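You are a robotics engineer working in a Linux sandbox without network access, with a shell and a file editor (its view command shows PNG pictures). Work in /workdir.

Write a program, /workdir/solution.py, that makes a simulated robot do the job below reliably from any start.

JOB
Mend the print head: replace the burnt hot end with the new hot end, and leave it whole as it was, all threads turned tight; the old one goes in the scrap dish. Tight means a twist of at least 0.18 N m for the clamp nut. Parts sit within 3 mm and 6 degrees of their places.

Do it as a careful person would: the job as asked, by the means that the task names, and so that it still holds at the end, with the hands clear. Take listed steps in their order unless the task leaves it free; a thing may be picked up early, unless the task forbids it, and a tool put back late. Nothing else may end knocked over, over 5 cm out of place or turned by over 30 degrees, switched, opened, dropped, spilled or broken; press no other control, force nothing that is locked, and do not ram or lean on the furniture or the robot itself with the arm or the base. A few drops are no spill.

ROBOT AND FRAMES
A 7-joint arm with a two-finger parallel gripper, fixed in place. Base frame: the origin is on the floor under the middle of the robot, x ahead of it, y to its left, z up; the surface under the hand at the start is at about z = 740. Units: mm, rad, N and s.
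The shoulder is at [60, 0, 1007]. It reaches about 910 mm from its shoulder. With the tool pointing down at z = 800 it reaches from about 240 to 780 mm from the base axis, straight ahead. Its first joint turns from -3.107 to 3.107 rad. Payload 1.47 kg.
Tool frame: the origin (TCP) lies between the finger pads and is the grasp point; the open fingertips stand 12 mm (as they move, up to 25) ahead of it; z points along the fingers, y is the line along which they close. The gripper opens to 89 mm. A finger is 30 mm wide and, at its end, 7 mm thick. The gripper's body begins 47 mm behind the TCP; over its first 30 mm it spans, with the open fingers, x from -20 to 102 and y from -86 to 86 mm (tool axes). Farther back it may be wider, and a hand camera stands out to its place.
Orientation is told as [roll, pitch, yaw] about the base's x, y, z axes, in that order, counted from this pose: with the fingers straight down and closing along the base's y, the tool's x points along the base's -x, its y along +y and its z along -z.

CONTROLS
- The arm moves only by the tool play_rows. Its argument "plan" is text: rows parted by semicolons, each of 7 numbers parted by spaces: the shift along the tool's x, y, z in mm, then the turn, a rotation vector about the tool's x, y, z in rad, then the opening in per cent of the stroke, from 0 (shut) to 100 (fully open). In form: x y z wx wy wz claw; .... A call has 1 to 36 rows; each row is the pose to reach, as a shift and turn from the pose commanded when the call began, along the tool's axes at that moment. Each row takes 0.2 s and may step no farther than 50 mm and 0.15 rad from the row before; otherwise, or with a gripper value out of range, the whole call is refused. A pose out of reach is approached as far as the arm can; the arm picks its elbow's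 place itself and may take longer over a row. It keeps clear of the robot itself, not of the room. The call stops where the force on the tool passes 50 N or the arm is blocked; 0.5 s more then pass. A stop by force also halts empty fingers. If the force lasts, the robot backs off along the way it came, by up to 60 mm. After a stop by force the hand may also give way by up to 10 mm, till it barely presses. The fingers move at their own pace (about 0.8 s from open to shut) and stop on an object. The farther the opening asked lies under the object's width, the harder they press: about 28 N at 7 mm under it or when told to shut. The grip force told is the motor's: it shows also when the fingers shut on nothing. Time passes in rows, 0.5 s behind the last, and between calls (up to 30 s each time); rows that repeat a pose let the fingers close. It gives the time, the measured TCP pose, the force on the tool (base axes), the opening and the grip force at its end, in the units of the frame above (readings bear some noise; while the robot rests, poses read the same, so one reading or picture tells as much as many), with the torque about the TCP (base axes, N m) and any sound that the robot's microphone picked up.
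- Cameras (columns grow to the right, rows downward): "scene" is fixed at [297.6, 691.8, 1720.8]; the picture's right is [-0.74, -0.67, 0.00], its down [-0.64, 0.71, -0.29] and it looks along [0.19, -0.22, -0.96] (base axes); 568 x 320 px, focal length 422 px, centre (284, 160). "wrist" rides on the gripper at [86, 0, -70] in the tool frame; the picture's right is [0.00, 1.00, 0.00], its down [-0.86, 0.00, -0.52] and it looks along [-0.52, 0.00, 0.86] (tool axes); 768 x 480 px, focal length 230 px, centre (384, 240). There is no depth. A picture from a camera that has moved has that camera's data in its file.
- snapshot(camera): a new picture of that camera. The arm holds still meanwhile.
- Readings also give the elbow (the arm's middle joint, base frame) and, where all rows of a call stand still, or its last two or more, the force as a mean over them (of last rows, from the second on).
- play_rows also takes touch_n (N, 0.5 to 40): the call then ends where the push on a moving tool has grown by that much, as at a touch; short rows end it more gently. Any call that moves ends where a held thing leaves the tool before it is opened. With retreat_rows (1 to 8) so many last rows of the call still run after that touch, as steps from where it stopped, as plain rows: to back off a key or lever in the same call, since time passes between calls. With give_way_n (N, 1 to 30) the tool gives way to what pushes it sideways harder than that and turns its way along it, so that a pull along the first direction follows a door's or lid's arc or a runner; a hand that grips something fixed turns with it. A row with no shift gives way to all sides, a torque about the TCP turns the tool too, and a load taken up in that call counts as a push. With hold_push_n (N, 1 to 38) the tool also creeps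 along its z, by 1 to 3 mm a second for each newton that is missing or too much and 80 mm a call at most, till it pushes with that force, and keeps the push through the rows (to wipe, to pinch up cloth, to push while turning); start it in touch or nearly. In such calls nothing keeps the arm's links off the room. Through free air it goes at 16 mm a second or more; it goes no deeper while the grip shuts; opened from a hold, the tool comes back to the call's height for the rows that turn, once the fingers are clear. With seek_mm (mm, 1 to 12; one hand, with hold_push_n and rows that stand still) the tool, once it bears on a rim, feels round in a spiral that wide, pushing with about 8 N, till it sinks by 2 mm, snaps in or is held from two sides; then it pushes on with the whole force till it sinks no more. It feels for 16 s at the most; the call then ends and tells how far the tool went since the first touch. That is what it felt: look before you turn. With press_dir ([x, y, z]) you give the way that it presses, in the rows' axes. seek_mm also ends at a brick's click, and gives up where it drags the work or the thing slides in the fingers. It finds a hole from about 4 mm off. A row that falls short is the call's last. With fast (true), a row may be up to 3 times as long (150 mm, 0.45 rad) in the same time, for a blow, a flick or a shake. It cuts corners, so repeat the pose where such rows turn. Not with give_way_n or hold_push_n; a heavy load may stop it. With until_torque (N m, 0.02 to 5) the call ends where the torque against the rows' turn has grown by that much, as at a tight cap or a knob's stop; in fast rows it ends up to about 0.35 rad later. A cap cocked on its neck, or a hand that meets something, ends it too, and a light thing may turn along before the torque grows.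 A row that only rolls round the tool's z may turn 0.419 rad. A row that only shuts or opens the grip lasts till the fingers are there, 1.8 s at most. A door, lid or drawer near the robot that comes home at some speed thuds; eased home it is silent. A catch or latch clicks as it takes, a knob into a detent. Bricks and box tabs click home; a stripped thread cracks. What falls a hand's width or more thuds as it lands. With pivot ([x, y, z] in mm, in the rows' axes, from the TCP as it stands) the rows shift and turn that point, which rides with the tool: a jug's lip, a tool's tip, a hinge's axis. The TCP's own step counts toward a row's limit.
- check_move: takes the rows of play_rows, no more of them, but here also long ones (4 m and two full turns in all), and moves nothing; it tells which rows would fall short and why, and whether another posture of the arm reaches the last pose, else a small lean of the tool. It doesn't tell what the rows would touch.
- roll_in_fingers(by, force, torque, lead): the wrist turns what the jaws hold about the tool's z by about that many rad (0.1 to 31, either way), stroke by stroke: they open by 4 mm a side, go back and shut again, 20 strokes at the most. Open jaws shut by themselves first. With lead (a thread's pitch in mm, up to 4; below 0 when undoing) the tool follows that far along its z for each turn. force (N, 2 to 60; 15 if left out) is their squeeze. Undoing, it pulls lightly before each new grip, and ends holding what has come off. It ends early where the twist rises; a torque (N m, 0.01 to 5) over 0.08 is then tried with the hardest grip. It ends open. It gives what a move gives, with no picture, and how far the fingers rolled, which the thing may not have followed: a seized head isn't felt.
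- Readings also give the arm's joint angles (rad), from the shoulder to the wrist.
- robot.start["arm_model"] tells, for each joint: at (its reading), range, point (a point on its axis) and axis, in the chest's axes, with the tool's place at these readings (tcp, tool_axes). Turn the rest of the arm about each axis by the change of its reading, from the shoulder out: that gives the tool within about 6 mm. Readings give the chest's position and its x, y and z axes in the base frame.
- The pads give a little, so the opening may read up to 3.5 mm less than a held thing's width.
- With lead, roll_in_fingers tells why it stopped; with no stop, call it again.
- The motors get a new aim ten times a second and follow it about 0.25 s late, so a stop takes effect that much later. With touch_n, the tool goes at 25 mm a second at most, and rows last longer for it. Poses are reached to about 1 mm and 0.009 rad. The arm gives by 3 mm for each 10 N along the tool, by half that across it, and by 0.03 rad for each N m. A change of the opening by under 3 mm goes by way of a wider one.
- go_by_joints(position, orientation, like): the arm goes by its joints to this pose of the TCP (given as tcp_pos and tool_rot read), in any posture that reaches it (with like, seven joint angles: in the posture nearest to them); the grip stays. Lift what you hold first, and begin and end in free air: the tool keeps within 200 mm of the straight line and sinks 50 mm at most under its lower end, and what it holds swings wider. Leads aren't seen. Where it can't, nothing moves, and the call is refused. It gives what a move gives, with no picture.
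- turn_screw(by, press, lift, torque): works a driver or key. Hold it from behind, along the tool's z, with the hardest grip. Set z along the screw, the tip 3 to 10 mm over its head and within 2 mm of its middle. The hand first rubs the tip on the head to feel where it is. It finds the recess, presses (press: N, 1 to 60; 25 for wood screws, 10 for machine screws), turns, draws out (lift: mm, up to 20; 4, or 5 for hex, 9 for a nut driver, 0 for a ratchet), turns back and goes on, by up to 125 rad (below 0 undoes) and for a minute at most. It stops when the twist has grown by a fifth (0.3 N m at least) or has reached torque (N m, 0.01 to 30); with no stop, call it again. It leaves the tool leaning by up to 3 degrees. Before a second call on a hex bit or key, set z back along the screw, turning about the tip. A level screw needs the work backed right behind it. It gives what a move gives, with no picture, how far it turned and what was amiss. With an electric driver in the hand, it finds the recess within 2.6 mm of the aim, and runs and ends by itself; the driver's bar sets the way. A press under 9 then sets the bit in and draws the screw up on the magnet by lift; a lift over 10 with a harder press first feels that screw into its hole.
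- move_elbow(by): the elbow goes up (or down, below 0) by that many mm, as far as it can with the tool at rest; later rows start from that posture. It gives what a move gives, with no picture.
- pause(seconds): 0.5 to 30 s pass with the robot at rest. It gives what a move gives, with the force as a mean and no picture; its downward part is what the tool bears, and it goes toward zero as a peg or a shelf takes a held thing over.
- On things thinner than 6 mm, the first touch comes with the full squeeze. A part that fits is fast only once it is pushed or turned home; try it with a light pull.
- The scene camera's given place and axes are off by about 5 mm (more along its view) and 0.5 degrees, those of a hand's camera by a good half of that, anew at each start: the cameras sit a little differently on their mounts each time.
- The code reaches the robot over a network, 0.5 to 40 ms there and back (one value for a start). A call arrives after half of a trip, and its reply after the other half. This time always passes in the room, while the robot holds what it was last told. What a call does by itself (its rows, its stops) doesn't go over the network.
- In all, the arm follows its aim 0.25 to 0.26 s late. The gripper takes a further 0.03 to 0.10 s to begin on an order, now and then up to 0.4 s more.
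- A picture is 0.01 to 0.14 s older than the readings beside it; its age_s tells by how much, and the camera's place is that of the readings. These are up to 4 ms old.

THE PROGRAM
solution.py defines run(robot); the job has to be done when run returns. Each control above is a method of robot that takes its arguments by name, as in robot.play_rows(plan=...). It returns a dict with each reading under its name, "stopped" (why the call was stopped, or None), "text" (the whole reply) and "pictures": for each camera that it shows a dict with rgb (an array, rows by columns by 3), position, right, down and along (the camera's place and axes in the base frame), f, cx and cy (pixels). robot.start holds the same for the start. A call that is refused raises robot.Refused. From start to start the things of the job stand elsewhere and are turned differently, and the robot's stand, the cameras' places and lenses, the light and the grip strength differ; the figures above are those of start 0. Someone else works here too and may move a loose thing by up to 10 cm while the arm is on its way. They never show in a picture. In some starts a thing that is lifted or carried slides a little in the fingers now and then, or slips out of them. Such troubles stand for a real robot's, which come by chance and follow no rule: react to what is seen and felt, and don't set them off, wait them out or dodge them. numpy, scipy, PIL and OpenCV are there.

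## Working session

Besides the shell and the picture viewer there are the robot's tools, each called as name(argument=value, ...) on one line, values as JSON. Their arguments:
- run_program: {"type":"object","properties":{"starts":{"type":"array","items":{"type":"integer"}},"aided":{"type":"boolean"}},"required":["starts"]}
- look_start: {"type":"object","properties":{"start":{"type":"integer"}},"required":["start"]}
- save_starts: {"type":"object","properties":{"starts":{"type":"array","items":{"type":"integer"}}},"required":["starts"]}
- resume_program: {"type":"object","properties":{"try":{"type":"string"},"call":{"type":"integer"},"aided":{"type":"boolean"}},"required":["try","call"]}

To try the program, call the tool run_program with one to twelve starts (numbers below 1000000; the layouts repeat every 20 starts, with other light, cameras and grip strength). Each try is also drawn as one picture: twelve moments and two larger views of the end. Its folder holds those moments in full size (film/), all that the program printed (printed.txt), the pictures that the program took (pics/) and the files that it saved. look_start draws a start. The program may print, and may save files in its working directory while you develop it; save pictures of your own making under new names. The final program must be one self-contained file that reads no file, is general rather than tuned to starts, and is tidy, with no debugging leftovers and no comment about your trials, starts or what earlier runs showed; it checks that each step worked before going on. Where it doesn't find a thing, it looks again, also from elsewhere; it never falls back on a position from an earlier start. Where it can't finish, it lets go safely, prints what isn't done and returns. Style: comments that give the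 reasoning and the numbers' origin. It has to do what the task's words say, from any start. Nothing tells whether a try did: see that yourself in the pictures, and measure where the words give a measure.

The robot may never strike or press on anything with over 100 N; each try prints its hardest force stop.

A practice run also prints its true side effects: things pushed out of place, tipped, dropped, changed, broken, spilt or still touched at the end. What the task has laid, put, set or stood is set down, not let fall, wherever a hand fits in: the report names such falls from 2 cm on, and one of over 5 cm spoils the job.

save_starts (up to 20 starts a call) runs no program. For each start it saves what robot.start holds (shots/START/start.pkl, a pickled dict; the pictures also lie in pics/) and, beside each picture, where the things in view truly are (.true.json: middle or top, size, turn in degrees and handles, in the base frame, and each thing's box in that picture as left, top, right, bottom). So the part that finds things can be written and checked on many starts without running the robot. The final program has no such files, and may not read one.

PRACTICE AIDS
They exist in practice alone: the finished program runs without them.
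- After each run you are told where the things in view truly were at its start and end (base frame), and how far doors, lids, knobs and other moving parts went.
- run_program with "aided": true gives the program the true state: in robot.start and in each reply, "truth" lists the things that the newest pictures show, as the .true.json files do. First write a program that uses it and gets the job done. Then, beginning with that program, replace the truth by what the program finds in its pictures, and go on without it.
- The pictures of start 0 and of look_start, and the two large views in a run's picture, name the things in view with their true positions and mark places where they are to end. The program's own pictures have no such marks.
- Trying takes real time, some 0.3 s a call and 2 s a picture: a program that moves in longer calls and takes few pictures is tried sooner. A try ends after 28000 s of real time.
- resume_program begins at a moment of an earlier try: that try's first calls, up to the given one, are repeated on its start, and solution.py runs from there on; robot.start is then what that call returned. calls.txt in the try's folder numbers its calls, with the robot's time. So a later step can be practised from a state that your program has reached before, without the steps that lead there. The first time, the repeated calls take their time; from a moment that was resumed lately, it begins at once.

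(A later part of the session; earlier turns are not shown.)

```bash
cd /workdir; cat src/f_scene.py
```

```text
# ------------------------------------------------------------------ the scene

TABLE_Z = 740.0  # from the robot's description
CARRY = 34.0  # a carried part's height over bare table: it clears the dish, wherever that has been put
LOOKOUT = 320.0  # clear of the leaflets, which stand 265 high
SURE = 0.5  # the share of its edges that a thing must show to count as seen
LEDGES = (0, 12, 20, 32, 44)  # heights at which a fallen part may lie: table, base, plate, hot end, bar
SHAKES = [*np.diag([6, 6, 8, 0.5, 0.5, 0.4]), *-np.diag([6, 6, 8, 0.5, 0.5, 0.4]),
          *np.outer([1, 2, 3], [0, 0, 0, 0, 0, math.pi / 2])]
FLIPS = math.pi * np.eye(6)[3:5]
THREAD = 5.8  # a nut's height over its seat where the thread begins, at 1 mm a turn
TWIST = 0.36  # N m: twice the 0.18 asked, since a turn ends on a peak of the twist, not on its mean


class Thing:
    """Something to be found. It looks the same again after turning by `period` (0: it is round)."""

    def __init__(self, name, model, period, marks=()):
        self.name, self.model, self.period, self.marks = name, model, period, marks
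        self.corners = np.vstack([prism.corners for prism in model])
        self.centre, self.size = model[0].corners.mean(0), round(np.abs(self.corners[:, :2]).max())
        self.pose = None  # where it was last seen
        self.fitted = False


class Hold:
    """A way to take a part: the fingers close over `width` along the y axis of `pose`, in the part's frame.

    The pads can bear as far as `length` along x and `height` along z, but not within `gap` of the middle.
    """

    def __init__(self, pose, width, length, height, gap=0):
        self.pose, self.width = pose, width
        self.steps = max(1.5, length / 16), max(1.5, height / 8)
        self.face, self.tips = (self.spots(length + more, height + more) for more in (0, 15))
        self.face = self.face[np.abs(self.face[:, 0]) >= gap]

    def spots(self, *halves):
        xs, zs = (step * np.arange(-(half // step), half // step + 1) for half, step in zip(halves, self.steps))
        return lattice(xs, 0, zs)

    def cover(self, axes):
        """How well (0 to 1) a pad with these axes covers the face, for each spot of its tip in `tips`."""
        x, _, z = ((self.face - self.tips[:, None]) @ axes).transpose(2, 0, 1)
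        area = ((np.abs(x) < 14) & (z < -0.5) & (z > -34)).sum(1) * np.prod(self.steps)
        whole = len(self.face) * np.prod(self.steps)
        # A pad's corner 7.5 deep is the least that holds; a strip of 30 by 13 is ample.
        return np.where(area < min(0.4 * whole, 55), 0, np.minimum(area / min(0.7 * whole, 400), 1))


class Part(Thing):
    """A part of the head.

    holds: the ways to take it, the one for fitting first. seat: its pose in the
    stand's frame. entry: its height over the seat where it first meets its pins.
    tip: the fingertips' height over its foot in fitting. room: the radius of
    table that it and the fingers need.
    """

    def __init__(self, name, model, period, holds, seat, entry, tip, room, marks=()):
        super().__init__(name, model, period, marks)
        self.holds, self.seat, self.entry, self.tip, self.room = holds, seat, entry, tip, room
        self.width, self.fitted = holds[0].width, True
        self.misses = 0  # grips that failed since it was last set down

    def underside(self, pose):
        """The direction in its own frame that would point down once it had settled from this pose."""
        down = -pose[2, :3]
        if not self.period and abs(down[2]) < 0.7:
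            return down * [1, 1, 0] / math.hypot(*down[:2])
        return np.sign(down) * np.eye(3)[np.abs(down).argmax()]

    def spins(self, pose):
        """Turns about its own axis that leave it looking the same, up to half a turn."""
        if self.period:
            return np.arange(0, 3.1, self.period)
        return math.atan2(pose[2, 1], pose[2, 0]) + np.arange(0, 3.1, math.pi / 6)  # the level diameter first

    def turns_to_go(self, down):
        """How many quarter turns in the fingers bring it upright from lying on this side."""
        if abs(down[2]) > 0.7:
            return 0 if down[2] < 0 else 2
        return 1 if abs(down[0]) > 0.7 or self.period < 2 else 2  # a long part must go by way of its end

    def settled(self, pose, down=None):
        """The pose, turned the least way till this direction points down, and set on the table."""
        down = self.underside(pose) if down is None else down
        pose = about(apply(pose, self.centre), turning(pose[:3, :3] @ down, -UP)) @ pose
        return raised(pose, TABLE_Z - apply(pose, self.corners)[:, 2].min())

    def near(self, pose, other, within):
        corners = self.model[0].corners
        return np.linalg.norm(apply(pose, corners) - apply(other, corners), axis=1).max() < within


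class Scene:
    """What is known of the things on the table, and the ways of looking for them."""

    def __init__(self, robot):
        self.robot, self.hand = robot, Hand(robot)
        half = math.pi
        self.stand, self.dish = Thing('stand', STAND, 2 * half), Thing('scrap dish', DISH, half)
        rolled = nudge([0, 0, 0, half / 2, 0, 0])  # to close on top and bottom
        # The cowl is hollow and has a notch in either side. It must rise 36 to clear the nuts inside it.
        holds = [Hold(flat(z=21), 56, 63, 21, gap=16), Hold(flat(z=21) @ rolled, 42, 63, 28, gap=40)]
        self.cowl = Part('cowl', COWL, half, holds, flat(z=18), 36, 16, 82, GRILLE)
        self.fan = Part('fan', FAN, half / 2, [Hold(flat(z=5), 40, 20, 5)], flat(z=40), 8, 2, 50)
        holds = [Hold(flat(z=9.4), 26, 2, 4.6)]
        self.nuts = [Part(f'{name} nut', NUT, 0, holds, flat(x, z=40), 11, 3, 42, BOSS)
                     for name, x in (('first', -STUD_X), ('second', STUD_X))]
        holds = [Hold(flat(z=4), 46, 58, 4), Hold(flat(z=4) @ rolled, 8, 58, 23, gap=36)]
        self.bar = Part('clamp bar', BAR, half, holds, flat(z=32), 19, 2, 76)
        # A hot end is taken by its heat sink, or from nozzle to tube's end.
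        # With the fingertips any lower than 7.5, the knuckles would meet the studs.
        holds = [Hold(flat(z=7, yaw=-half / 2), 30, 17, 7), Hold(flat(0, -10, 7), 79, 2, 2)]
        self.burnt, self.new = (Part(f'{name} hot end', model, 2 * half, holds, flat(z=18), 9, 7.5, 65)
                                for name, model in (('burnt', BURNT_HOT_END), ('new', NEW_HOT_END)))
        self.new.fitted = False
        self.things = [self.stand, self.dish, self.cowl, self.fan, *self.nuts, self.bar, self.burnt, self.new]
        self.held = None  # the part in the fingers,
        self.grasp = None  # its pose in the tool's frame,
        self.pinched = None  # the opening that it leaves,
        self.down = None  # and the side on which that grip can set it down
        self.grid = self.free = None  # a map of the bare table round the stand

    def place_of(self, thing):
        if thing is self.held:
            return self.hand.pose @ self.grasp
        return self.stand.pose @ thing.seat if thing.fitted and self.stand.pose is not None else thing.pose

    def others(self, thing):
        """All else whose place is known, as things that may hide it or be in the way."""
        return [(other.model, self.place_of(other)) for other in self.things
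                if other is not thing and self.place_of(other) is not None]

    def footprints(self, margin, but=None):
        """Which points of the map lie under a known thing, or within a margin of it."""
        return Relief(self.others(but), self.grid, margin).heights[::CELL, ::CELL] > TABLE_Z

    def unknown(self, least):
        """Where the map shows neither table nor a known thing, in patches of at least that radius."""
        return ndimage.binary_opening(~(self.free | self.footprints(18)), iterations=least // CELL)

    def distances(self, point):
        return np.linalg.norm(self.grid[..., :2] - point[:2], axis=-1)

    def relief(self, part, margin, least=0.0):
        """All that is in this part's way. What is unknown may be a spare pillar, 34 high, or the table's near end."""
        unknown = self.unknown(8) & ~(self.unknown(32) & (self.distances(self.hand.shoulder) < 430))
        return Relief(self.others(part), self.grid, margin,
                      np.where(ndimage.binary_opening(unknown, iterations=2), 40, least))

    def leaflets(self):
        """A relief of where a leaflet may stand: any wide unknown patch on the table's far side."""
        return Relief([], self.grid, 10, LOOKOUT * (self.unknown(32) & (self.distances(self.hand.shoulder) > 480)))

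    def rests(self, part):
        """Whether the part lies on the table, on whichever side."""
        return not part.fitted and part.near(part.pose, part.settled(part.pose), 1)

    def on_table(self, part):
        """Whether it lies there the right way up."""
        return self.rests(part) and part.pose[2, 2] > 0.9

    def in_dish(self, part):
        """Whether the part is down in the dish, which is 114 by 74 inside."""
        x, y, z = apply(inverse(self.dish.pose) @ self.place_of(part), part.model[0].corners).T
        return np.abs(x).max() < 60 and np.abs(y).max() < 40 and z.min() < 9

    # ----------------------------------------------------------------- moving

    def check_hold(self):
        if self.held and self.hand.opening < self.pinched - 6:
            part = self.held
            part.pose, self.held = self.place_of(part), None
            raise Mishap(f'the {part.name} slipped out of the fingers')

    def feel(self, target, step=5.0, touch=4.0):
        """Go straight to the target, ready to stop; true if something was touched on the way."""
        stopped = self.hand.go(target, step, touch_n=touch)['stopped']
        self.check_hold()
        return bool(stopped)

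    def low_path(self, target):
        """Poses that take the held part to above the target, 8 over all that is in its way and no higher.

        So a part that slips falls too little to tumble or to roll off.
        """
        hand, part = self.hand, self.held
        relief = self.relief(part, 14, CARRY - 8)
        hull = lattice(*np.linspace(part.corners.min(0), part.corners.max(0), 9).T)
        points = np.vstack([apply(self.grasp, hull), hand_points(self.pinched, self.pinched)])
        path = [hand.aim, *hand.route(hand.aim, target, 15)]
        least = [pose[2, 3] + 8 - relief.clearance(apply(pose, points)) for pose in path]
        least[0], least[-1] = max(least[0], hand.aim[2, 3]), max(least[-1], target[2, 3])
        rows = np.arange(len(path))
        # The arm cuts corners: so each height holds a row longer either way, and then slopes by 12 a row.
        levels = (least - 12 * np.maximum(np.abs(rows[:, None] - rows) - 1, 0)).max(1)
        path = [hand.pulled_in(raised(pose, level - pose[2, 3])) for pose, level in zip(path, levels)]
        return hand.line(hand.aim, path[0], 15) + path + path[-1:]

    def flight_level(self):
        """The empty hand's height in flight: 50 over the head (60 high) or a part that stands on end."""
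        tops = [apply(pose, model[0].corners)[:, 2].max() for model, pose in self.others(self.held)]
        return max([TABLE_Z + 60, *tops]) + 50

    def fly(self, target, opening=None):
        """Go up, across and down to a pose in free air."""
        hand, target, points = self.hand, self.hand.pulled_in(target), hand_points(20, 20)
        sag = max(-(points @ pose[2, :3]).min() for pose in (hand.aim, target))  # 25, but for a leaning camera
        level = self.flight_level() + max(0, sag - 25)
        if hand.flipped() or hand.contorted() and not self.held:
            hand.elbow_up(TABLE_Z + LOOKOUT)
        if gap(hand.aim, target) > 12 or turn_between(hand.aim, target) > 0.2 or opening not in (None, hand.asked):
            reply = hand.follow(self.low_path(target)) if self.held else hand.fly(target, level, opening)
            self.check_hold()
            if reply['stopped'] or hand.flipped():
                raise Mishap(f'the arm did not arrive as planned: {reply["stopped"] or "its wrist has flipped"}')
        if np.linalg.norm(target[:3, 3] - hand.aim[:3, 3]) < 1.5:
            return
        if target[2, 3] > min(level - 10, hand.aim[2, 3]):
            hand.go(target, 35)
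            self.check_hold()
        elif self.feel(target):
            raise Mishap('something is in the way', self.stand, self.dish)

    def look_from(self, pose, opening=FULL_OPEN):
        self.fly(pose, None if self.held else opening)
        return self.hand.look()

    # ---------------------------------------------------------- the first look

    def survey(self):
        """Find the head, true up the hand camera on it, map the table, and find the loose things."""
        hand = self.hand
        view = View(self.robot.start['pictures']['wrist'], hand.mount, hand.pose, hand.opening)
        hand.elbow_up(TABLE_Z + LOOKOUT)
        for lookout in [*self.lookouts()] * 2:
            head = self.spot_stand(view, view.pose, 650)
            if head is not None and self.study_head(head):
                return
            view = self.look_from(lookout)
        raise Stuck('the print head is nowhere to be seen')

    def lookouts(self):
        """High poses from which, taken together, the camera sees all that the arm can reach."""
        for azimuth in (0.2, 0.9, -0.5):
            for wrist_angle in (-math.pi / 2, math.pi / 2):
                position = self.hand.shoulder + 520 * np.array([math.cos(azimuth), math.sin(azimuth), 0])
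                yield self.hand.upright([*position[:2], TABLE_Z + LOOKOUT], wrist_angle)

    def stand_model(self):
        return HEAD if self.cowl.fitted else OPEN_HEAD if self.bar.fitted else STAND

    def spot_stand(self, view, centre, half):
        """The stand's likeliest pose in one view, going by its topmost big part; None if there is none."""
        model, best, most = self.stand_model(), None, 0.35
        for guess in candidates([view], model[:1], TABLE_Z, centre[:2, 3], half, math.pi, count=4):
            for turn in (0, math.pi):
                pose = fit([view], model, guess @ flat(yaw=turn), reaches=(6, 4, 3, 2))
                share, count = agreement([view], model, pose)
                # Nobody turns it round: once known, it keeps its front.
                facing = self.stand.pose is None or pose[:2, 0] @ self.stand.pose[:2, 0] > 0
                if share > most and count > 60 and facing:
                    best, most = pose, share
        return best

    def study_head(self, head):
        """Look at the head from all round. False if it isn't there or moves meanwhile."""
        hand, views = self.hand, []
        # Two views from high up, 150 to either side: a drawing on the leaflet can't pass in both.
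        # Then three close ones. Turns, shifts and heights together tell the camera's mount.
        for height, wrist_angle, aside in ((LOOKOUT, -1.57, 150), (LOOKOUT, 1.57, 150), (130, 1.57, 0),
                                           (130, 0.0, -30), (130, -1.57, 30)):
            view = self.look_from(hand.upright(head[:3, 3] + height * UP, wrist_angle) @ flat(aside))
            fits = [fit([view], HEAD, head @ flat(yaw=turn), (30, 30, 5, 0, 0, 1), (12, 8, 5, 3, 2, 2))
                    for turn in ((0,) if len(views) > 2 else (0, math.pi))]
            seen = max(fits, key=lambda pose: agreement([view], HEAD, pose, within=1.5)[0])
            if agreement([view], HEAD, seen, within=1.5)[0] < 0.45 or gap(seen, head) > 25:
                return False
            head = laid(seen, TABLE_Z)
            views.append(view)
        head = fit(views, HEAD, head, reaches=(10, 8, 5, 3, 2, 2), calibrate=True)
        if min(agreement([view], HEAD, head)[0] for view in views) < 0.4:
            return False
        hand.mount = inverse(views[0].told) @ views[0].pose
        self.stand.pose = head
        self.grid = level_grid(head[:2, 3], 440, CELL, TABLE_Z)
        self.free = np.zeros(self.grid.shape[:2], bool)
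        for view in views[:2]:
            self.map_table(view)
        for thing in (self.dish, self.new):
            if not any(self.pick_out(view, thing, head) for view in views[:2]):
                self.search(thing)
        return True

    def map_table(self, view):
        """Enter what this view shows of the table; the ring round the stand tells what table looks like."""
        distance = self.distances(self.stand.pose[:, 3])
        ring = (distance > 105) & (distance < 150)
        bare, seen = bare_table(view, self.grid, ring, self.others(None))
        if seen[ring].mean() > 0.3:
            self.free[seen] = bare[seen]

    def bare_share(self, pose, inner, outer):
        """How much of a ring round this pose is bare table."""
        distance = self.distances(pose[:, 3])
        ring = (distance >= inner) & (distance < outer)
        return self.free[ring].mean() if ring.any() else 0.0

    # ---------------------------------------------------------- finding things

    def measure(self, view, thing, spread=ON_TABLE, least=SURE):
        """The thing's pose near its supposed place, or None if the view doesn't show it there."""
        others, guess, best = self.others(thing), self.place_of(thing), None
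        for x, y in ((0, 0), (5, 0), (-5, 0), (0, 5), (0, -5)):  # ribs and fins can trap a fit
            pose = fit([view], thing.model, frame(guess[:3, :3] @ [x, y, 0] * [1, 1, 0]) @ guess, spread, others=others)
            share, count = agreement([view], thing.model, pose, others)
            if share > least and count >= 12:
                best, least = pose, share
            if least > 0.8:
                break
        return best

    def remeasure(self, view, thing):
        """Take a loose thing's pose from this view. Returns how far it has moved, endless if it isn't there."""
        pose = self.measure(view, thing)
        if pose is None:
            return math.inf
        shift, thing.pose = gap(pose, thing.pose), pose
        return shift

    def guesses(self, views, thing, centre, half, levels, count):
        """Likely poses of the thing round a centre: level ones and, if it may have fallen, those on edge."""
        ways = [(thing.model, thing.period, np.eye(4))]
        if isinstance(thing, Part) and thing.pose is not None:
            for down in np.eye(3)[:1 + (thing.period > 2)]:  # a nut or the fan has only one kind of edge
                pose = raised(thing.settled(frame(-thing.centre), down), -TABLE_Z)
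                x, y, z = apply(pose, thing.model[0].corners).max(0)
                top = z if thing.period else 0.8 * z  # a wheel's bulk lies under its crest
                if np.ptp(thing.corners @ down) < 2.4 * 2 * max(x, y):  # too slender to land on end otherwise
                    ways.append(([Prism(centred(2 * x, 2 * y), 0, top, thing.model[0].tone)], math.pi, pose))
        others = self.others(thing)
        support = Relief(others, self.grid, thing.size)
        return [guess @ pose for model, period, pose in ways for level in levels for guess in candidates(
            views, model, TABLE_Z + level, centre[:2, 3], half, period, others, count, support)]

    def best_match(self, views, thing, guesses, spread):
        """The pose that fits best of those reached from the guesses, or None."""
        others, fits = self.others(thing), []
        twins = [pose for model, pose in others if np.array_equal(model[0].outline, thing.model[0].outline)]
        # The spare nuts lie where the first look showed no table.
        spares = self.relief(thing, 0) if thing in self.nuts else None

        def weigh(guess):
            pose = fit(views, thing.model, guess, spread, (10, 6, 4, 3, 2, 2), others)
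            share, count = agreement(views, thing.model, pose, others, lenders=others)
            marked, marks = agreement(views, thing.marks, pose, [*others, (thing.model, pose)])
            taken = any(np.linalg.norm(pose[:3, 3] - twin[:3, 3]) < 12 for twin in twins)
            buried = (apply(pose, thing.corners)[:, 2].min() < TABLE_Z - 8
                      or spares and spares.clearance(apply(pose, [thing.centre])) < -20)
            # By number as well as share, each beyond what clutter gives; the faint marks get less.
            score = count * (share - 0.4) + marks * (marked - 0.3)
            if spread is ANY_WAY:  # where the outline is the same either way up, the likelier way wins
                score *= 1 + 0.1 * thing.near(pose, thing.settled(pose), 3) + 0.04 * (pose[2, 2] > 0)
            if not taken and not buried:
                fits.append((score, share, pose))
                fits.sort(key=lambda entry: -entry[0])

        def vary(leaders, moves):
            unlike = [pose for i, (_, _, pose) in enumerate(fits)
                      if not any(thing.near(pose, better, 3) for _, _, better in fits[:i])]
            for pose in unlike[:leaders]:
                for move in moves:
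                    weigh(pose @ about(thing.centre, nudge(move)))

        for guess in guesses:
            weigh(guess)
        # A fallen part may lie aslant, or with a patch on a like colour, or the other way up.
        for leaders in (4, 2, 1) if spread is ANY_WAY else ():
            if fits and fits[0][1] < 0.75:
                vary(leaders, SHAKES)
            vary(leaders, FLIPS)
        return next((pose for score, share, pose in fits if share > SURE and score > 4 * len(views)), None)

    def pick_out(self, view, thing, centre):
        """Seek the thing on the table in one view from afar; true if it is found."""
        if thing is self.stand:
            pose = self.spot_stand(view, thing.pose, 200)
        else:
            # The leaflet's drawings have no table round them.
            guesses = [guess for guess in self.guesses([view], thing, centre, 440, [0], 8)
                       if self.bare_share(guess, thing.size + 10, thing.size + 40) > 0.25]
            pose = self.best_match([view], thing, guesses, ON_TABLE)
        if pose is not None:
            thing.pose, thing.fitted = pose, False
        return pose is not None

    def look_round(self, thing):
        """Seek the thing from three sides of its supposed place; true if it is found.

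        Glare or a finger spoils only one of the views, and together they tell
        how high and how aslant a fallen part lies.
        """
        hand, centre = self.hand, self.place_of(thing)
        # From the far side the camera stays nearly overhead, away from the leaflet.
        sides = sorted(((-2.0, 30), (0.0, -20), (2.0, 30)), reverse=hand.wrist > 0)
        over = [*apply(centre, thing.centre)[:2], self.flight_level() + 40]
        views = [self.look_from(hand.upright(over, wrist_angle) @ flat(aside)) for wrist_angle, aside in sides]
        model = self.stand_model()
        stand = fit(views, model, self.stand.pose)
        if agreement(views, model, stand)[0] < 0.8:
            spotted = (self.spot_stand(view, self.stand.pose, 200) for view in views)
            stand = max([stand, *(fit(views, model, pose) for pose in spotted if pose is not None)],
                        key=lambda pose: agreement(views, model, pose)[0])
        share, count = agreement(views, model, stand)
        if share > SURE and count > 150:
            self.stand.pose = stand
        if thing is self.stand:
            return share > SURE
        loose = thing is not self.dish
        guesses = self.guesses(views, thing, centre, 170, LEDGES if loose else [0], 6 if thing in self.nuts else 3)
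        if loose:
            guesses += [self.stand.pose @ thing.seat, raised(self.stand.pose @ thing.seat, thing.entry)]
        pose = self.best_match(views, thing, guesses, ANY_WAY if loose else ON_TABLE)
        if pose is not None:
            thing.pose = pose
            if loose:
                self.sort_out(thing)
        return pose is not None

    def sort_out(self, part):
        """Tell from a part's pose whether it is in its seat or rests on the table; else it lies astray."""
        pose, seat = part.pose, self.stand.pose @ part.seat
        if part in (self.burnt, self.new) and pose[2, 2] < 0:  # a hot end's two faces are alike
            pose = pose @ about(part.centre, nudge([0, 0, 0, 0, math.pi, 0]))
        turn = yaw_of(seat) - yaw_of(pose)
        if pose[2, 2] > 0.5:  # of its like turns, the one nearest to that in the head
            pose = pose @ flat(yaw=turn - (wrap(turn, part.period) if part.period else 0))
        if part in self.nuts:  # it may sit anywhere along the thread
            seat = raised(seat, np.clip(pose[2, 3] - seat[2, 3], 0, THREAD))
        part.fitted = part.near(pose, seat, 3.5)
        part.pose = part.settled(pose) if part.near(pose, part.settled(pose), 3.5) else pose

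    def search(self, thing):
        """Find a thing that isn't where it should be: first round that place, then from all the lookouts."""
        if self.place_of(thing) is not None and self.look_round(thing):
            return
        for lookout in self.lookouts():
            view = self.look_from(lookout)
            if thing.pose is None:  # later, fallen parts would get onto the map
                self.map_table(view)
            if self.pick_out(view, thing, view.pose) and self.look_round(thing):
                return
        raise Stuck(f'the {thing.name} is nowhere to be seen')

    def confirm(self, part):
        """See that a part just let go lies where it was put; else find out where it does."""
        view = self.hand.look()
        if part.fitted:
            self.remeasure(view, self.stand)
            seen = self.measure(view, part)
            there = seen is not None and gap(seen, self.place_of(part)) < 2
        else:
            there = self.remeasure(view, part) < 12
        if not there:
            self.search(part)
```

```bash
cd /workdir; cat src/b_models.py src/c_parts.py; cat dev/hooks.py
```

```text
# -------------------------------------------------------------------- models

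def share(weights):
    """A colour measure that is a share of the brightness, so that shade leaves it alone."""
    return lambda rgb: rgb @ np.array(weights, np.float32) / (rgb.sum(-1) + 30)


def lightness(rgb):
    return 0.25 * np.log(rgb.sum(-1) + 60)


# Each tone is higher on its paint than on the beige table and the grey metal.
TONES = {
    'teal': share([-1, 0.5, 0.5]),
    'purple': share([0, -1, 1]),
    'red': share([1, -1, 0]),
    'blue': share([-1, 0, 1]),
    'yellow': share([0.5, 0.5, -1]),
    'light': lightness,
    'white': lambda rgb: lightness(np.maximum(rgb, 90)),  # blind to shades of black
    'dark': lambda rgb: -lightness(rgb),
    'slot': lambda rgb: -lightness(rgb) - TONES['teal'](rgb),
    'steel': lambda rgb: (1.5 * TONES['blue'](rgb) + 0.5 * lightness(rgb)  # bluer than the table, but no paint
                          - 3 * np.maximum(TONES['purple'](rgb) - 0.02, 0)
                          - 3 * np.maximum(TONES['teal'](rgb) - 0.04, 0)),
}


class Prism:
    """A convex outline (anticlockwise) drawn up from z0 to z1, with points along its edges.

    A solid prism hides what is behind it and shows its silhouette. A mark (a
    hole, a label) shows only the rim of its near end. Polished metal is both:
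    it is solid, but only its faces that look up stand out.
    """

    def __init__(self, outline, z0, z1, tone, mark=False, solid=None, step=2.0):
        self.outline, self.top, self.tone, self.mark = np.array(outline, float), z1, tone, mark
        self.solid = not mark if solid is None else solid
        a = np.c_[np.array(outline, float), np.zeros(len(outline))]
        side = np.roll(a, -1, 0) - a
        length = np.linalg.norm(side, axis=1)
        along = side / length[:, None]
        out = np.cross(along, UP)
        self.normals = np.vstack([out, UP, -UP])
        self.offsets = np.r_[(out * a).sum(1), z1, -z0]
        self.corners = np.vstack([a + z0 * UP, a + z1 * UP])

        def spread(span):
            # Long edges keep 1 mm from their ends, where corners are rounded.
            n = max(1, round(span / step))
            inset = 1.0 if span > 6 else 0.0
            return inset + (np.arange(n) + 0.5) / n * (span - 2 * inset)

        rows = []  # point, direction, and the normals of the two faces that meet there
        for i in range(len(a)):
            for s in spread(length[i]):
                rows.append((a[i] + s * along[i] + z1 * UP, along[i], UP, out[i]))
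                rows.append((a[i] + s * along[i] + z0 * UP, along[i], -UP, out[i]))
            if not mark:
                rows += [(a[i] + (z0 + s) * UP, UP, out[i - 1], out[i]) for s in spread(z1 - z0)]
        self.points, self.along, self.face_a, self.face_b = np.array(rows).transpose(1, 0, 2)

    def edges(self, eye, up):
        """Points, directions and outward directions of the edges seen from eye."""
        a, b = (((eye - self.points) * face).sum(1) > 0 for face in (self.face_a, self.face_b))
        if not self.mark:
            rim, out = a != b, self.face_a + self.face_b
        elif self.solid:
            a, b = a & (self.face_a @ up > 0.45), b & (self.face_b @ up > 0.45)
            rim, out = a != b, np.where(a[:, None], self.face_b, self.face_a)
        else:  # at a grazing angle a mark's two rims run together
            sight = eye - self.points
            rim, out = (sight * self.face_a).sum(1) > 0.45 * np.linalg.norm(sight, axis=1), self.face_b
        return self.points[rim], self.along[rim], out[rim]

    def hides(self, points, eye, skin=0.4):
        """Which points have this prism, less a skin, between them and the eye."""
        depth = points @ self.normals.T - self.offsets + skin
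        rate = (eye - points) @ self.normals.T
        cross = -depth / np.where(np.abs(rate) < 1e-9, 1e-9, rate)
        enter = np.where(rate < 0, cross, 0).max(1)
        leave = np.where(rate >= 0, cross, 1).min(1)
        return np.maximum(enter, 0) < np.minimum(leave, 1)


def oblong(x0, x1, y0, y1):
    return [(x0, y0), (x1, y0), (x1, y1), (x0, y1)]


def centred(length, width):
    return oblong(-length / 2, length / 2, -width / 2, width / 2)


def circle(radius, x=0.0, y=0.0, n=20):
    r = radius / math.cos(math.pi / n)  # the sides' middles lie on the circle
    return [(x + r * math.cos(2 * math.pi * k / n), y + r * math.sin(2 * math.pi * k / n))
            for k in range(n)]

# The things of the job, measured in close pictures. Each frame has its origin
# in the middle of the thing's foot; the first prism is the one that is gripped.
# Sizes are those of the visible edges, which rounded corners put a little inside.
STUD_X = 44.0
STAND = [
    Prism(oblong(-71.5, 71.5, -35.5, 45.5), 12, 17.5, 'dark', step=3),  # the carriage plate
    Prism([(0, -57), (10.8, -40.2), (-10.8, -40.2)], 12, 12, 'yellow', mark=True),  # warning sign
    Prism(centred(168.5, 118.4), 0, 12, 'steel', mark=True, solid=True, step=5),  # base
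    *[Prism(circle(7.9, x), 18, 31.5, 'light', mark=True, solid=True) for x in (-STUD_X, STUD_X)],  # posts
    *[Prism(circle(3, x, n=6), 32, 51, None) for x in (-STUD_X, STUD_X)],  # studs
    *[Prism(circle(2, x, n=4), 18, 27, None) for x in (-8, 8)]]  # the hot end's pins
COWL = [Prism(centred(126.5, 55.2), 0, 41.9, 'teal', step=3)]
BAR = [Prism(centred(115.6, 45.6), 0, 8, 'purple'),
       *[Prism(circle(1.6, x, y, n=4), 8, 16, None) for x in (-16, 16) for y in (-16, 16)]]  # the fan's pins
FAN = [Prism(centred(39.8, 39.8), 0, 10, 'dark'), Prism(circle(8.1), 10, 10, 'white', mark=True)]  # with label
NUT = [Prism(circle(12.9, n=36), 4.8, 14, 'steel', mark=True, solid=True),  # wheel, bore, boss
       Prism(circle(3.3, n=14), 0, 14, 'dark', mark=True), Prism(circle(7.6, n=12), 0, 4.8, None)]
# Too faint to measure by, the grille and the boss's gleam still tell which way up their parts lie.
GRILLE = [Prism(oblong(-19, 19, y - 1.7, y + 1.7), 42, 42, 'slot', mark=True, step=5)
          for y in (-10.9, -3.6, 3.6, 10.9)]
BOSS = [Prism(circle(7.6, n=20), 0, 4.8, 'steel', mark=True, solid=True)]


def hot_end(block_tone):
    """Heat sink, its two holes, heater block, and the tube that runs through it all."""
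    return [Prism(centred(29.2, 33.6), 0, 14, 'red'),
            *[Prism(circle(2.3, x, n=10), 0, 14, 'dark', mark=True) for x in (-8, 8)],
            Prism(oblong(-10.4, 10.4, -42.3, -27.5), 2, 12.5, block_tone),
            Prism(oblong(-3, 3, -49.5, 29.5), 4, 10, None)]


NEW_HOT_END, BURNT_HOT_END = hot_end('blue'), hot_end('dark')
DISH = [Prism(centred(122, 82), 0, 28, 'red', solid=False, step=4),  # outline, floor, walls
        Prism(centred(118, 78), 0, 4, None),
        *[Prism(oblong(x - 1.5, x + 1.5, -39, 39), 0, 28, None) for x in (-58.5, 58.5)],
        *[Prism(oblong(-59, 59, y - 1.5, y + 1.5), 0, 28, None) for y in (-38.5, 38.5)]]
# How the stand looks from afar with the cowl on it, and with the clamp bar on top.
HEAD = [Prism(centred(126.5, 55.2), 18, 59.9, 'teal', step=3), *STAND[:3]]
OPEN_HEAD = [Prism(centred(115.6, 45.6), 32, 40, 'purple', step=3), *STAND[:3]]




# ---- development logging
import builtins, time as _time, traceback as _tb, pickle, random
_LOG=open('log.txt','w')
_T0=_time.time()
_J=[None]
def log(*a): builtins.print(f'[{_J[0].hand.reply["t"]:.0f}|{_time.time()-_T0:.0f}]' if _J[0] else '',*a,file=_LOG,flush=True)
def print(*a): log('PRINT',*a); builtins.print(*a)
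np.set_printoptions(precision=2,suppress=True,linewidth=200)
def desc(p): return 'None' if p is None else f'{p[:3,3]} y{math.degrees(yaw_of(p)):.1f} t{math.degrees(math.acos(np.clip(p[2,2],-1,1))):.1f}'
def extra(rep): return ' | '.join(l[:150] for l in rep['text'].split('\n') if not l.startswith(('t:','tcp_pos','tool_rot','contact_force','chest','elbow','joint','grasp','opening','mean','ft_'))).replace('the force on the tool changed by as much as was asked; the commanded pose now lies on the row\'s line, as far along as the tool got','touch')[:260]
_N=[0]; _TR=[[]]; _VIEWS=[]
class _Rob:
    def __init__(s,r): s.r=r; s.start=r.start; s.Refused=r.Refused
    def __getattr__(s,n):
        f=getattr(s.r,n)
        def g(**k):
            rep=f(**k); _N[0]+=1
            if n=='snapshot': _TR[0]=rep.get('truth',[])
            elif n!='check_move':
                e=extra(rep)
                if e or VERBOSE or 'hold_push_n' in k: log(f'   #{_N[0]} {n}',{a:b for a,b in k.items() if a not in('plan','like','position','orientation')},rep['tcp_pos'],'F',rep.get('mean force',rep['contact_force']),'o',rep['opening'],'q7',rep['joint angles'][6],e)
            return rep
        return g
VERBOSE=False
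_init=Job.__init__
def _i(s,r): _init(s,_Rob(r)); _J[0]=s; random.seed(int(1000*sum(r.start['tcp_pos']))+int(r.start['pictures']['wrist']['rgb'].sum()))
Job.__init__=_i
_look=Hand.look
def _l(s):
    v=_look(s); v.n=_N[0]; j=_J[0]; v.truth=_TR[0]
    cv2.imwrite(f'v{v.n:03d}.png',v.rgb[...,::-1].astype(np.uint8))
    _VIEWS.append(dict(n=v.n,told=v.told,f=v.f,centre=v.centre,tool=s.pose,opening=s.opening,mount=s.mount,truth=_TR[0],held=j.held and j.held.name,grasp=j.grasp,fitted=[t.name for t in j.things if t.fitted],ctx=list(_CTX),places={t.name:(j.place_of(t) if j.stand.pose is not None else None) for t in j.things})); pickle.dump(_VIEWS,open('views.pkl','wb'))
    return v
Hand.look=_l
_NAMES={'stand':'print head stand','cowl':'fan cowl','fan':'cooling fan','first nut':'clamp nut','second nut':'clamp nut'}
def truth_of(thing,near):
    c=[t for v in _VIEWS[-3:] for t in v['truth'] if t['name']==_NAMES.get(thing.name,thing.name) and 'centre' in t][::-1]
    c=[t for t in _TR[0] if t['name']==_NAMES.get(thing.name,thing.name) and 'centre' in t] or c
    if not c: return ''
    t=min(c,key=lambda t:np.linalg.norm(np.array(t['centre'][:2])-near[:2,3])); p=np.array(t['centre'],float)
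    if 'hot' in thing.name: y=math.radians(t['yaw']); p[:2]+=10*np.array([-math.sin(y),math.cos(y)])
    p-=near[:3,2]*{'stand':25.5,'cowl':21,'fan':5,'clamp bar':8,'scrap dish':14}.get(thing.name,7)
    return f'TRUE {p} y{t["yaw"]} t{t["tilt"]}'
_measure=Job.measure
def _m(s,view,thing,spread=ON_TABLE,**k):
    guess=s.place_of(thing); r=_measure(s,view,thing,spread,**k); o=s.others(thing)
    p=r if r is not None else fit([view],thing.model,guess,spread,others=o); a=agreement([view],thing.model,p,o)
    log(f'  pic{view.n} {thing.name}',desc(p),f'd{(inverse(guess)@p)[:3,3]} ag {a[0]:.2f}/{a[1]}','' if r is not None else 'REJECTED',truth_of(thing,p)); return r
Job.measure=_m
_CTX=[]
def _trace(name,after=None):
    f=getattr(Job,name)
    def g(s,*a,**k):
        names=[x.name for x in a if isinstance(x,Thing)]
        if not after or name=='look_round': log(f'#{_N[0]}',name,*names)
        _CTX.append((name,*names))
        try: r=f(s,*a,**k)
        finally: _CTX.pop()
        if after: log('  ->',name,*names,after(s,r,*a))
        return r
    setattr(Job,name,g)
for _n in('take_off','put_on','scrap','park','unscrew','screw_on','insert'): _trace(_n)
_trace('spot_stand',lambda s,r,*a:desc(r))
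_trace('study_head',lambda s,r,*a:f'{r} {desc(s.stand.pose)} mount {s.hand.mount[:3,3]} {1000*Rotation.from_matrix(s.hand.mount[:3,:3]).as_rotvec()}')
_trace('best_match',lambda s,r,v,t,*a:f'{desc(r)} {agreement(v,t.model,r,s.others(t)) if r is not None else ""} {truth_of(t,r if r is not None else s.place_of(t) if s.place_of(t) is not None else flat())}')
_trace('look_round',lambda s,r,t:f'{r} fitted {t.fitted} {desc(s.place_of(t))} stand {desc(s.stand.pose)}')
_trace('set_down',lambda s,r,g:f'{r} {s.place_of(s.held)[2,3]-g[2,3]:.1f} lean {math.degrees(tilt_of(s.hand.pose)):.0f} q {np.round(s.hand.reply["joint angles"],1)}')
_trace('take_hold',lambda s,r,t:f'{r} tool {s.hand.pose[:3,3]} lean {math.degrees(tilt_of(s.hand.pose)):.0f} grasp {s.grasp[:3,3]} down {s.down} o {s.pinched} q {np.round(s.hand.reply["joint angles"],1)}')
_hos=Job.height_over_seat
def _h(s,part):
    e=inverse(s.stand.pose@part.seat)@s.place_of(part); log('   over seat',desc(e),'F',s.hand.force); return _hos(s,part)
Job.height_over_seat=_h
_run=run
def run(robot):
    try: _run(robot)
    except Exception: log(_tb.format_exc()); builtins.print(_tb.format_exc()[-600:])
    j=_J[0]
    if j.free is not None: cv2.imwrite('free.png',(j.free[::-1]*255).astype(np.uint8))
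    log('end')
```

```bash
cd /workdir; cat src/d_vision.py
```

```text
# -------------------------------------------------------------------- vision

def finger_reach(opening):
    """How far the fingertips stand ahead of the TCP: they swing on 55 mm links, 12 mm open, 25 at most."""
    return math.sqrt(54.8 ** 2 - (opening / 2 - 9.5) ** 2) - 29.7


def finger_blocks(opening):
    """Both fingers and their links in the tool frame, a little oversize, as things that hide."""
    tip, inner = finger_reach(opening), opening / 2 - 1.2
    blocks = []
    for outer, z0, z1 in ((10, tip - 40, tip + 1.5), (16, tip - 70, tip - 20), (34, tip - 90, tip - 42)):
        for y0, y1 in ((inner, inner + outer), (-inner - outer, -inner)):
            blocks.append(Prism(oblong(-18, 18, y0, y1), z0, z1, None, step=100))
    return blocks


def lattice(xs, ys, zs):
    return np.stack(np.meshgrid(xs, ys, zs), -1).reshape(-1, 3).astype(float)


WRIST = lattice([-50, 50], [-45, -15, 15, 45], np.arange(-100, -320, -25))  # a tube of about 100


def hand_points(width, opening):
    """Points on the hand's outside, in the tool frame, while the fingers close from the opening to the width."""
    ys = np.arange(width / 2 + 1.5, opening / 2 + 32, 2.5)
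    finger = np.vstack([lattice(np.arange(-16, 17, 4), ys, 0), lattice([-16, 16], ys, [-10, -20])])
    # A finger is 7 thick at its tip, 15 from 20 mm back, and its link 33 from 42 back.
    finger[:, 2] += (finger_reach(width) - 20 * (finger[:, 1] > opening / 2 + 8)
                     - 22 * (finger[:, 1] > opening / 2 + 15))
    body = lattice(np.linspace(-23, 105, 12), np.linspace(-86, 86, 15), -45)  # as described, and a little more
    return np.vstack([finger, finger * [1, -1, 1], body, WRIST])


class View:
    """A picture and its camera. `mount` corrects the told camera pose, in the camera's own axes."""

    def __init__(self, picture, mount=np.eye(4), tool=None, opening=None):
        self.rgb = np.asarray(picture['rgb'], np.float32)
        self.told = frame(picture['position'], Rotation.from_matrix(
            np.array([picture['right'], picture['down'], picture['along']]).T).as_matrix())
        self.pose = self.told @ mount
        self.f = picture['f']
        self.centre = np.array([picture['cx'], picture['cy']]) - 0.5  # as array indices
        self.tool = tool
        self.fingers = [] if tool is None else [(finger_blocks(opening), tool)]
        # The gripper's body fills the lowest eighth of the hand camera's picture.
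        self.last_row = len(self.rgb) - 3 if tool is None else 0.87 * len(self.rgb)

    def project(self, points, pose=None):
        p = apply(inverse(self.pose if pose is None else pose), points)
        return self.centre + self.f * p[..., :2] / np.maximum(p[..., 2:], 1.0)

    def on_level(self, pixels, z):
        """Where the rays through these pixels meet the level z."""
        xy = (np.asarray(pixels, float) - self.centre) / self.f
        rays = np.concatenate([xy, np.ones_like(xy[..., :1])], -1) @ self.pose[:3, :3].T
        return self.pose[:3, 3] + rays * (z - self.pose[2, 3]) / np.minimum(rays[..., 2:], -1e-3)

    def sees(self, points, others=()):
        """Which points are in the picture and hidden by neither the fingers nor the other things."""
        px = self.project(points)
        seen = ((px > 2).all(1) & (px[:, 0] < self.rgb.shape[1] - 3) & (px[:, 1] < self.last_row))
        for model, pose in [*self.fingers, *others]:
            back = inverse(pose)
            local, eye = apply(back, points), apply(back, self.pose[:3, 3])
            for prism in model:
                if prism.solid:
                    seen &= ~prism.hides(local, eye)
        return seen

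    def on_outline(self, points, things):
        """Which of these points in the picture lie within two pixels of the outline of one of the things."""
        lines = np.zeros(self.rgb.shape[:2], np.uint8)
        for corners in (apply(pose, prism.corners) for model, pose in things for prism in model if prism.tone):
            cv2.polylines(lines, [cv2.convexHull(self.project(corners).round().astype(np.int32))], True, 1, 3)
        columns, rows = self.project(points).round().astype(int).T
        return lines[rows, columns] > 0

    def colours(self, pixels):
        px = pixels.astype(np.float32)
        return cv2.remap(self.rgb, px[..., 0], px[..., 1], cv2.INTER_CUBIC,
                         borderMode=cv2.BORDER_REPLICATE).clip(0, 255)


def match_edges(view, model, pose, reach, others=()):
    """Search across each visible model edge, `reach` pixels either way, for a step of its tone.

    Returns the model points, the picture's outward normals there, where along
    those the edges lie, and how far that is from the model (nan: none found).
    """
    eye = apply(inverse(pose), view.pose[:3, 3])
    steps = np.arange(-2 * reach - 4, 2 * reach + 5) * 0.5
    found = [(np.zeros((0, 3)), np.zeros((0, 2)), np.zeros(0), np.zeros(0))]
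    for prism in model:
        if prism.tone is None:
            continue
        points, along, out = prism.edges(eye, pose[2, :3])
        seen = view.sees(apply(pose, points), [(model, pose), *others])
        if not seen.any():
            continue
        points, along, out = points[seen], along[seen], out[seen]
        px = view.project(apply(pose, points))
        tangent = view.project(apply(pose, points + 0.1 * along)) - px
        tangent /= np.linalg.norm(tangent, axis=1, keepdims=True) + 1e-9
        normal = tangent[:, ::-1] * [1, -1]
        normal *= np.sign(((view.project(apply(pose, points + 0.1 * out)) - px) * normal).sum(1))[:, None]
        line = px[:, None] + steps[:, None] * normal[:, None]
        rgb = sum(view.colours(line + side * tangent[:, None]) for side in (-0.7, 0, 0.7)) / 3
        # The tone picks the edge; the plain colour slope places it, as blur doesn't shift that.
        slope = np.linalg.norm(rgb[:, 2:] - rgb[:, :-2], axis=2)
        before, peak, after = slope[:, 2:-4], slope[:, 3:-3], slope[:, 4:-2]
        tone = TONES[prism.tone](rgb)
        drop = tone[:, 1:-7] - tone[:, 7:-1]
        at = steps[4:-4]
        score = np.where((peak >= before) & (peak >= after) & (peak > 5) & (drop > 0.03),
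                         np.minimum(drop, 0.25) * np.exp(-0.5 * (at / reach) ** 2), 0)
        rows, best = np.arange(len(px)), score.argmax(1)
        b, p, a = before[rows, best], peak[rows, best], after[rows, best]
        offset = at[best] + 0.25 * (a - b) / np.maximum(2 * p - a - b, 1e-6)
        offset[score[rows, best] <= 0] = np.nan
        found.append((points, normal, (px * normal).sum(1) + offset, offset))
    return [np.concatenate(column) for column in zip(*found)]


def agreement(views, model, pose, others=(), within=1.0, lenders=()):
    """The share of the visible model edges that the pictures show within a pixel, and their number.

    Edges that may as well be those of the `lenders` are left out.
    """
    offset = np.zeros(0)
    for view in views:
        points, _, _, offsets = match_edges(view, model, pose, 2, others)
        offset = np.r_[offset, offsets[~view.on_outline(apply(pose, points), lenders)]]
    return float((np.abs(offset) < within).sum() / max(len(offset), 1)), len(offset)


# Spreads of x, y, z and the three turns in a fit, along level axes; 0 holds a value fixed.
ON_TABLE = (30, 30, 0, 0, 0, 1)
ANY_WAY = (30, 30, 30, 0.3, 0.3, 1)
# "Off by about 2.5 mm and 0.3 degrees", says the robot's description of the hand camera.
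MOUNT_SPREAD = (3, 3, 3, 0.006, 0.006, 0.006)


def fit(views, model, pose, spread=ON_TABLE, reaches=(8, 5, 3, 2, 2), others=(), calibrate=False):
    """Move a model till its edges lie on those in the views; with calibrate, the camera mount too."""
    spread = np.r_[spread, MOUNT_SPREAD if calibrate else np.zeros(6)].astype(float)
    free = np.flatnonzero(spread)
    probe = np.tile([0.01, 0.01, 0.01, 1e-4, 1e-4, 1e-4], 2)
    x, level = np.zeros(12), laid(pose, pose[2, 3])

    def moved(x):
        return level @ nudge(x[:6]) @ inverse(level) @ pose

    for reach in reaches:
        if calibrate:
            for view in views:
                view.pose = view.told @ nudge(x[6:])
        matches = []
        for view in views:
            points, normal, target, _ = match_edges(view, model, moved(x), reach, others)
            ok = np.isfinite(target)
            matches.append((view, points[ok], normal[ok], target[ok]))

        def misses(x):
            body, mount = moved(x), nudge(x[6:])
            return np.concatenate([
                (view.project(apply(body, points), view.told @ mount if calibrate else None)
                 * normal).sum(1) - target for view, points, normal, target in matches])

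        miss = misses(x)
        if len(miss) < 6:
            break
        slopes = np.stack([(misses(x + probe[i] * np.eye(12)[i]) - miss) / probe[i] for i in free], 1)
        step = np.zeros(len(free))
        for width in np.geomspace(reach, max(0.5, reach / 5), 6):
            # Cauchy weights drop stray edges; neighbours err alike, so each counts as one pixel of noise.
            weight = 1 / (1 + ((miss + slopes @ step) / width) ** 2) ** 2
            step = -np.linalg.solve(slopes.T @ (slopes * weight[:, None]) + np.diag(spread[free] ** -2),
                                    slopes.T @ (weight * miss) + x[free] / spread[free] ** 2)
        x[free] += step
    if calibrate:
        for view in views:
            view.pose = view.told @ nudge(x[6:])
    return moved(x)


CELL = 4  # mm to a cell of the table's map


def level_grid(centre, half, cell, z):
    """Points on the level z round a centre, as rows (y) by columns (x)."""
    ticks = np.arange(-half, half + cell / 2, cell)
    x, y = np.meshgrid(centre[0] + ticks, centre[1] + ticks)
    return np.stack([x, y, np.full_like(x, z)], -1)


def from_above(view, grid, others=()):
    """The picture's colours at a grid's points, and which of the points are seen."""
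    coarse = grid[::3, ::3]
    seen = view.sees(coarse.reshape(-1, 3), others).reshape(coarse.shape[:2])
    seen = seen.repeat(3, 0).repeat(3, 1)[:grid.shape[0], :grid.shape[1]]
    return view.colours(view.project(grid)), ndimage.binary_erosion(seen, iterations=2)


def candidates(views, model, z, centre, half, period, others=(), count=5, support=None):
    """Likely level poses of a model with its foot at z: where its patches stand out in their tones.

    With a relief as support, only where that comes up to the foot.
    """
    size = max(np.ptp(prism.outline, axis=0).max() for prism in model if prism.tone)
    cell = max(1.5, size / 50, half / 200)
    grid = level_grid(centre, half, cell, z + model[0].top)
    rgb, shown = map(np.array, zip(*(from_above(view, grid, others) for view in views)))
    seen = shown.any(0)
    if not seen.any():
        return []
    tones = {}
    for name in {prism.tone for prism in model if prism.tone}:
        # In the mean of several views, only what lies at this very level stays sharp.
        tone = (TONES[name](rgb) * shown).sum(0) / np.maximum(shown.sum(0), 1)
        tones[name] = np.where(seen, tone, np.median(tone[seen])).astype(np.float32)
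    n = int((max(np.abs(prism.outline).max() for prism in model if prism.tone) * 1.3 + 10) / cell)
    yaws = np.arange(0, period, 0.2) if period else [0.0]
    scores = np.zeros((len(yaws), *seen.shape), np.float32)
    for score, yaw in zip(scores, yaws):
        for prism in model:
            if prism.tone is None or np.ptp(prism.outline, axis=0).max() < 4 * cell:
                continue
            inside = np.zeros((2 * n + 1, 2 * n + 1), np.uint8)
            corners = prism.outline @ flat(yaw=yaw)[:2, :2].T / cell + n
            cv2.fillConvexPoly(inside, np.round(corners * 16).astype(np.int32), 1, shift=4)
            band = ndimage.binary_dilation(inside, iterations=max(2, round(size / 8 / cell))) & (inside == 0)
            kernel = (inside / inside.sum() - band / band.sum()).astype(np.float32)
            # The root makes all the patches count, so that one garish patch alone can't win.
            score += np.sqrt(np.maximum(cv2.filter2D(tones[prism.tone], -1, kernel), 0))
    if support:
        seen &= support.clearance(grid[..., None, :]) < model[0].top + 6
    best = np.where(seen, scores.max(0), 0)
    poses = []
    while len(poses) < count and best.max() > 0:
        row, column = np.unravel_index(best.argmax(), best.shape)
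        poses.append(flat(*grid[row, column, :2], z, yaws[scores[:, row, column].argmax()]))
        best[np.linalg.norm(grid - grid[row, column], axis=-1) < size / 2] = 0
    return poses


def bare_table(view, grid, seeds, others):
    """Which grid points the view shows as bare table, and which it sees at all.

    Shade and glare change the table's colour gradually, while things and the
    table's own rim have sharp edges: so it is the smooth region round the seeds.
    """
    rgb = cv2.GaussianBlur(view.rgb, (0, 0), 1.2)
    log = np.log(rgb + 40)
    slope = np.hypot(*np.gradient(log, axis=(0, 1))).max(-1)
    painted = np.max([TONES[name](rgb) - least for name, least in
                      (('teal', 0.03), ('purple', 0.03), ('red', 0.2), ('blue', 0.03))], 0) > 0
    rough = ndimage.binary_dilation((slope > 0.028) | painted | (rgb.max(-1) < 45))
    px = view.project(grid).astype(np.float32)
    seen = from_above(view, grid, others)[1]
    smooth = seen & (cv2.remap(rough.astype(np.float32), px[..., 0], px[..., 1], cv2.INTER_LINEAR) < 0.1)
    # Narrow necks are cut, lest the region leak through a weak stretch of an edge.
    labels, _ = ndimage.label(ndimage.binary_opening(smooth, iterations=4))
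    votes = np.bincount(labels[seeds], minlength=2)
    votes[0] = 0
    return np.isin(labels, np.flatnonzero(votes > 0.3 * votes.max())), seen


class Relief:
    """How high things stand over a map's grid, on a 1 mm raster, each made wider by a margin."""

    def __init__(self, things, grid, margin, floor=0.0):
        self.origin = grid[0, 0, :2]
        ground = (grid[..., 2] + floor).astype(np.float32).repeat(CELL, 0).repeat(CELL, 1)
        heights = np.zeros_like(ground)
        solids = [apply(pose, prism.corners) for model, pose in things for prism in model if prism.solid]
        for corners in sorted(solids, key=lambda corners: corners[:, 2].max()):
            cv2.fillConvexPoly(heights, cv2.convexHull(self.cells(corners)), corners[:, 2].max())
        self.heights = ndimage.maximum_filter(np.maximum(heights, ground), 2 * margin + 1)

    def cells(self, points):
        return np.round(points[..., :2] - self.origin).astype(np.int32)

    def clearance(self, points):
        """The least height over the relief of a set of points, or of each of several sets."""
        cells = self.cells(points).clip(0, len(self.heights) - 1)
        return (points[..., 2] - self.heights[cells[..., 1], cells[..., 0]]).min(-1)
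```

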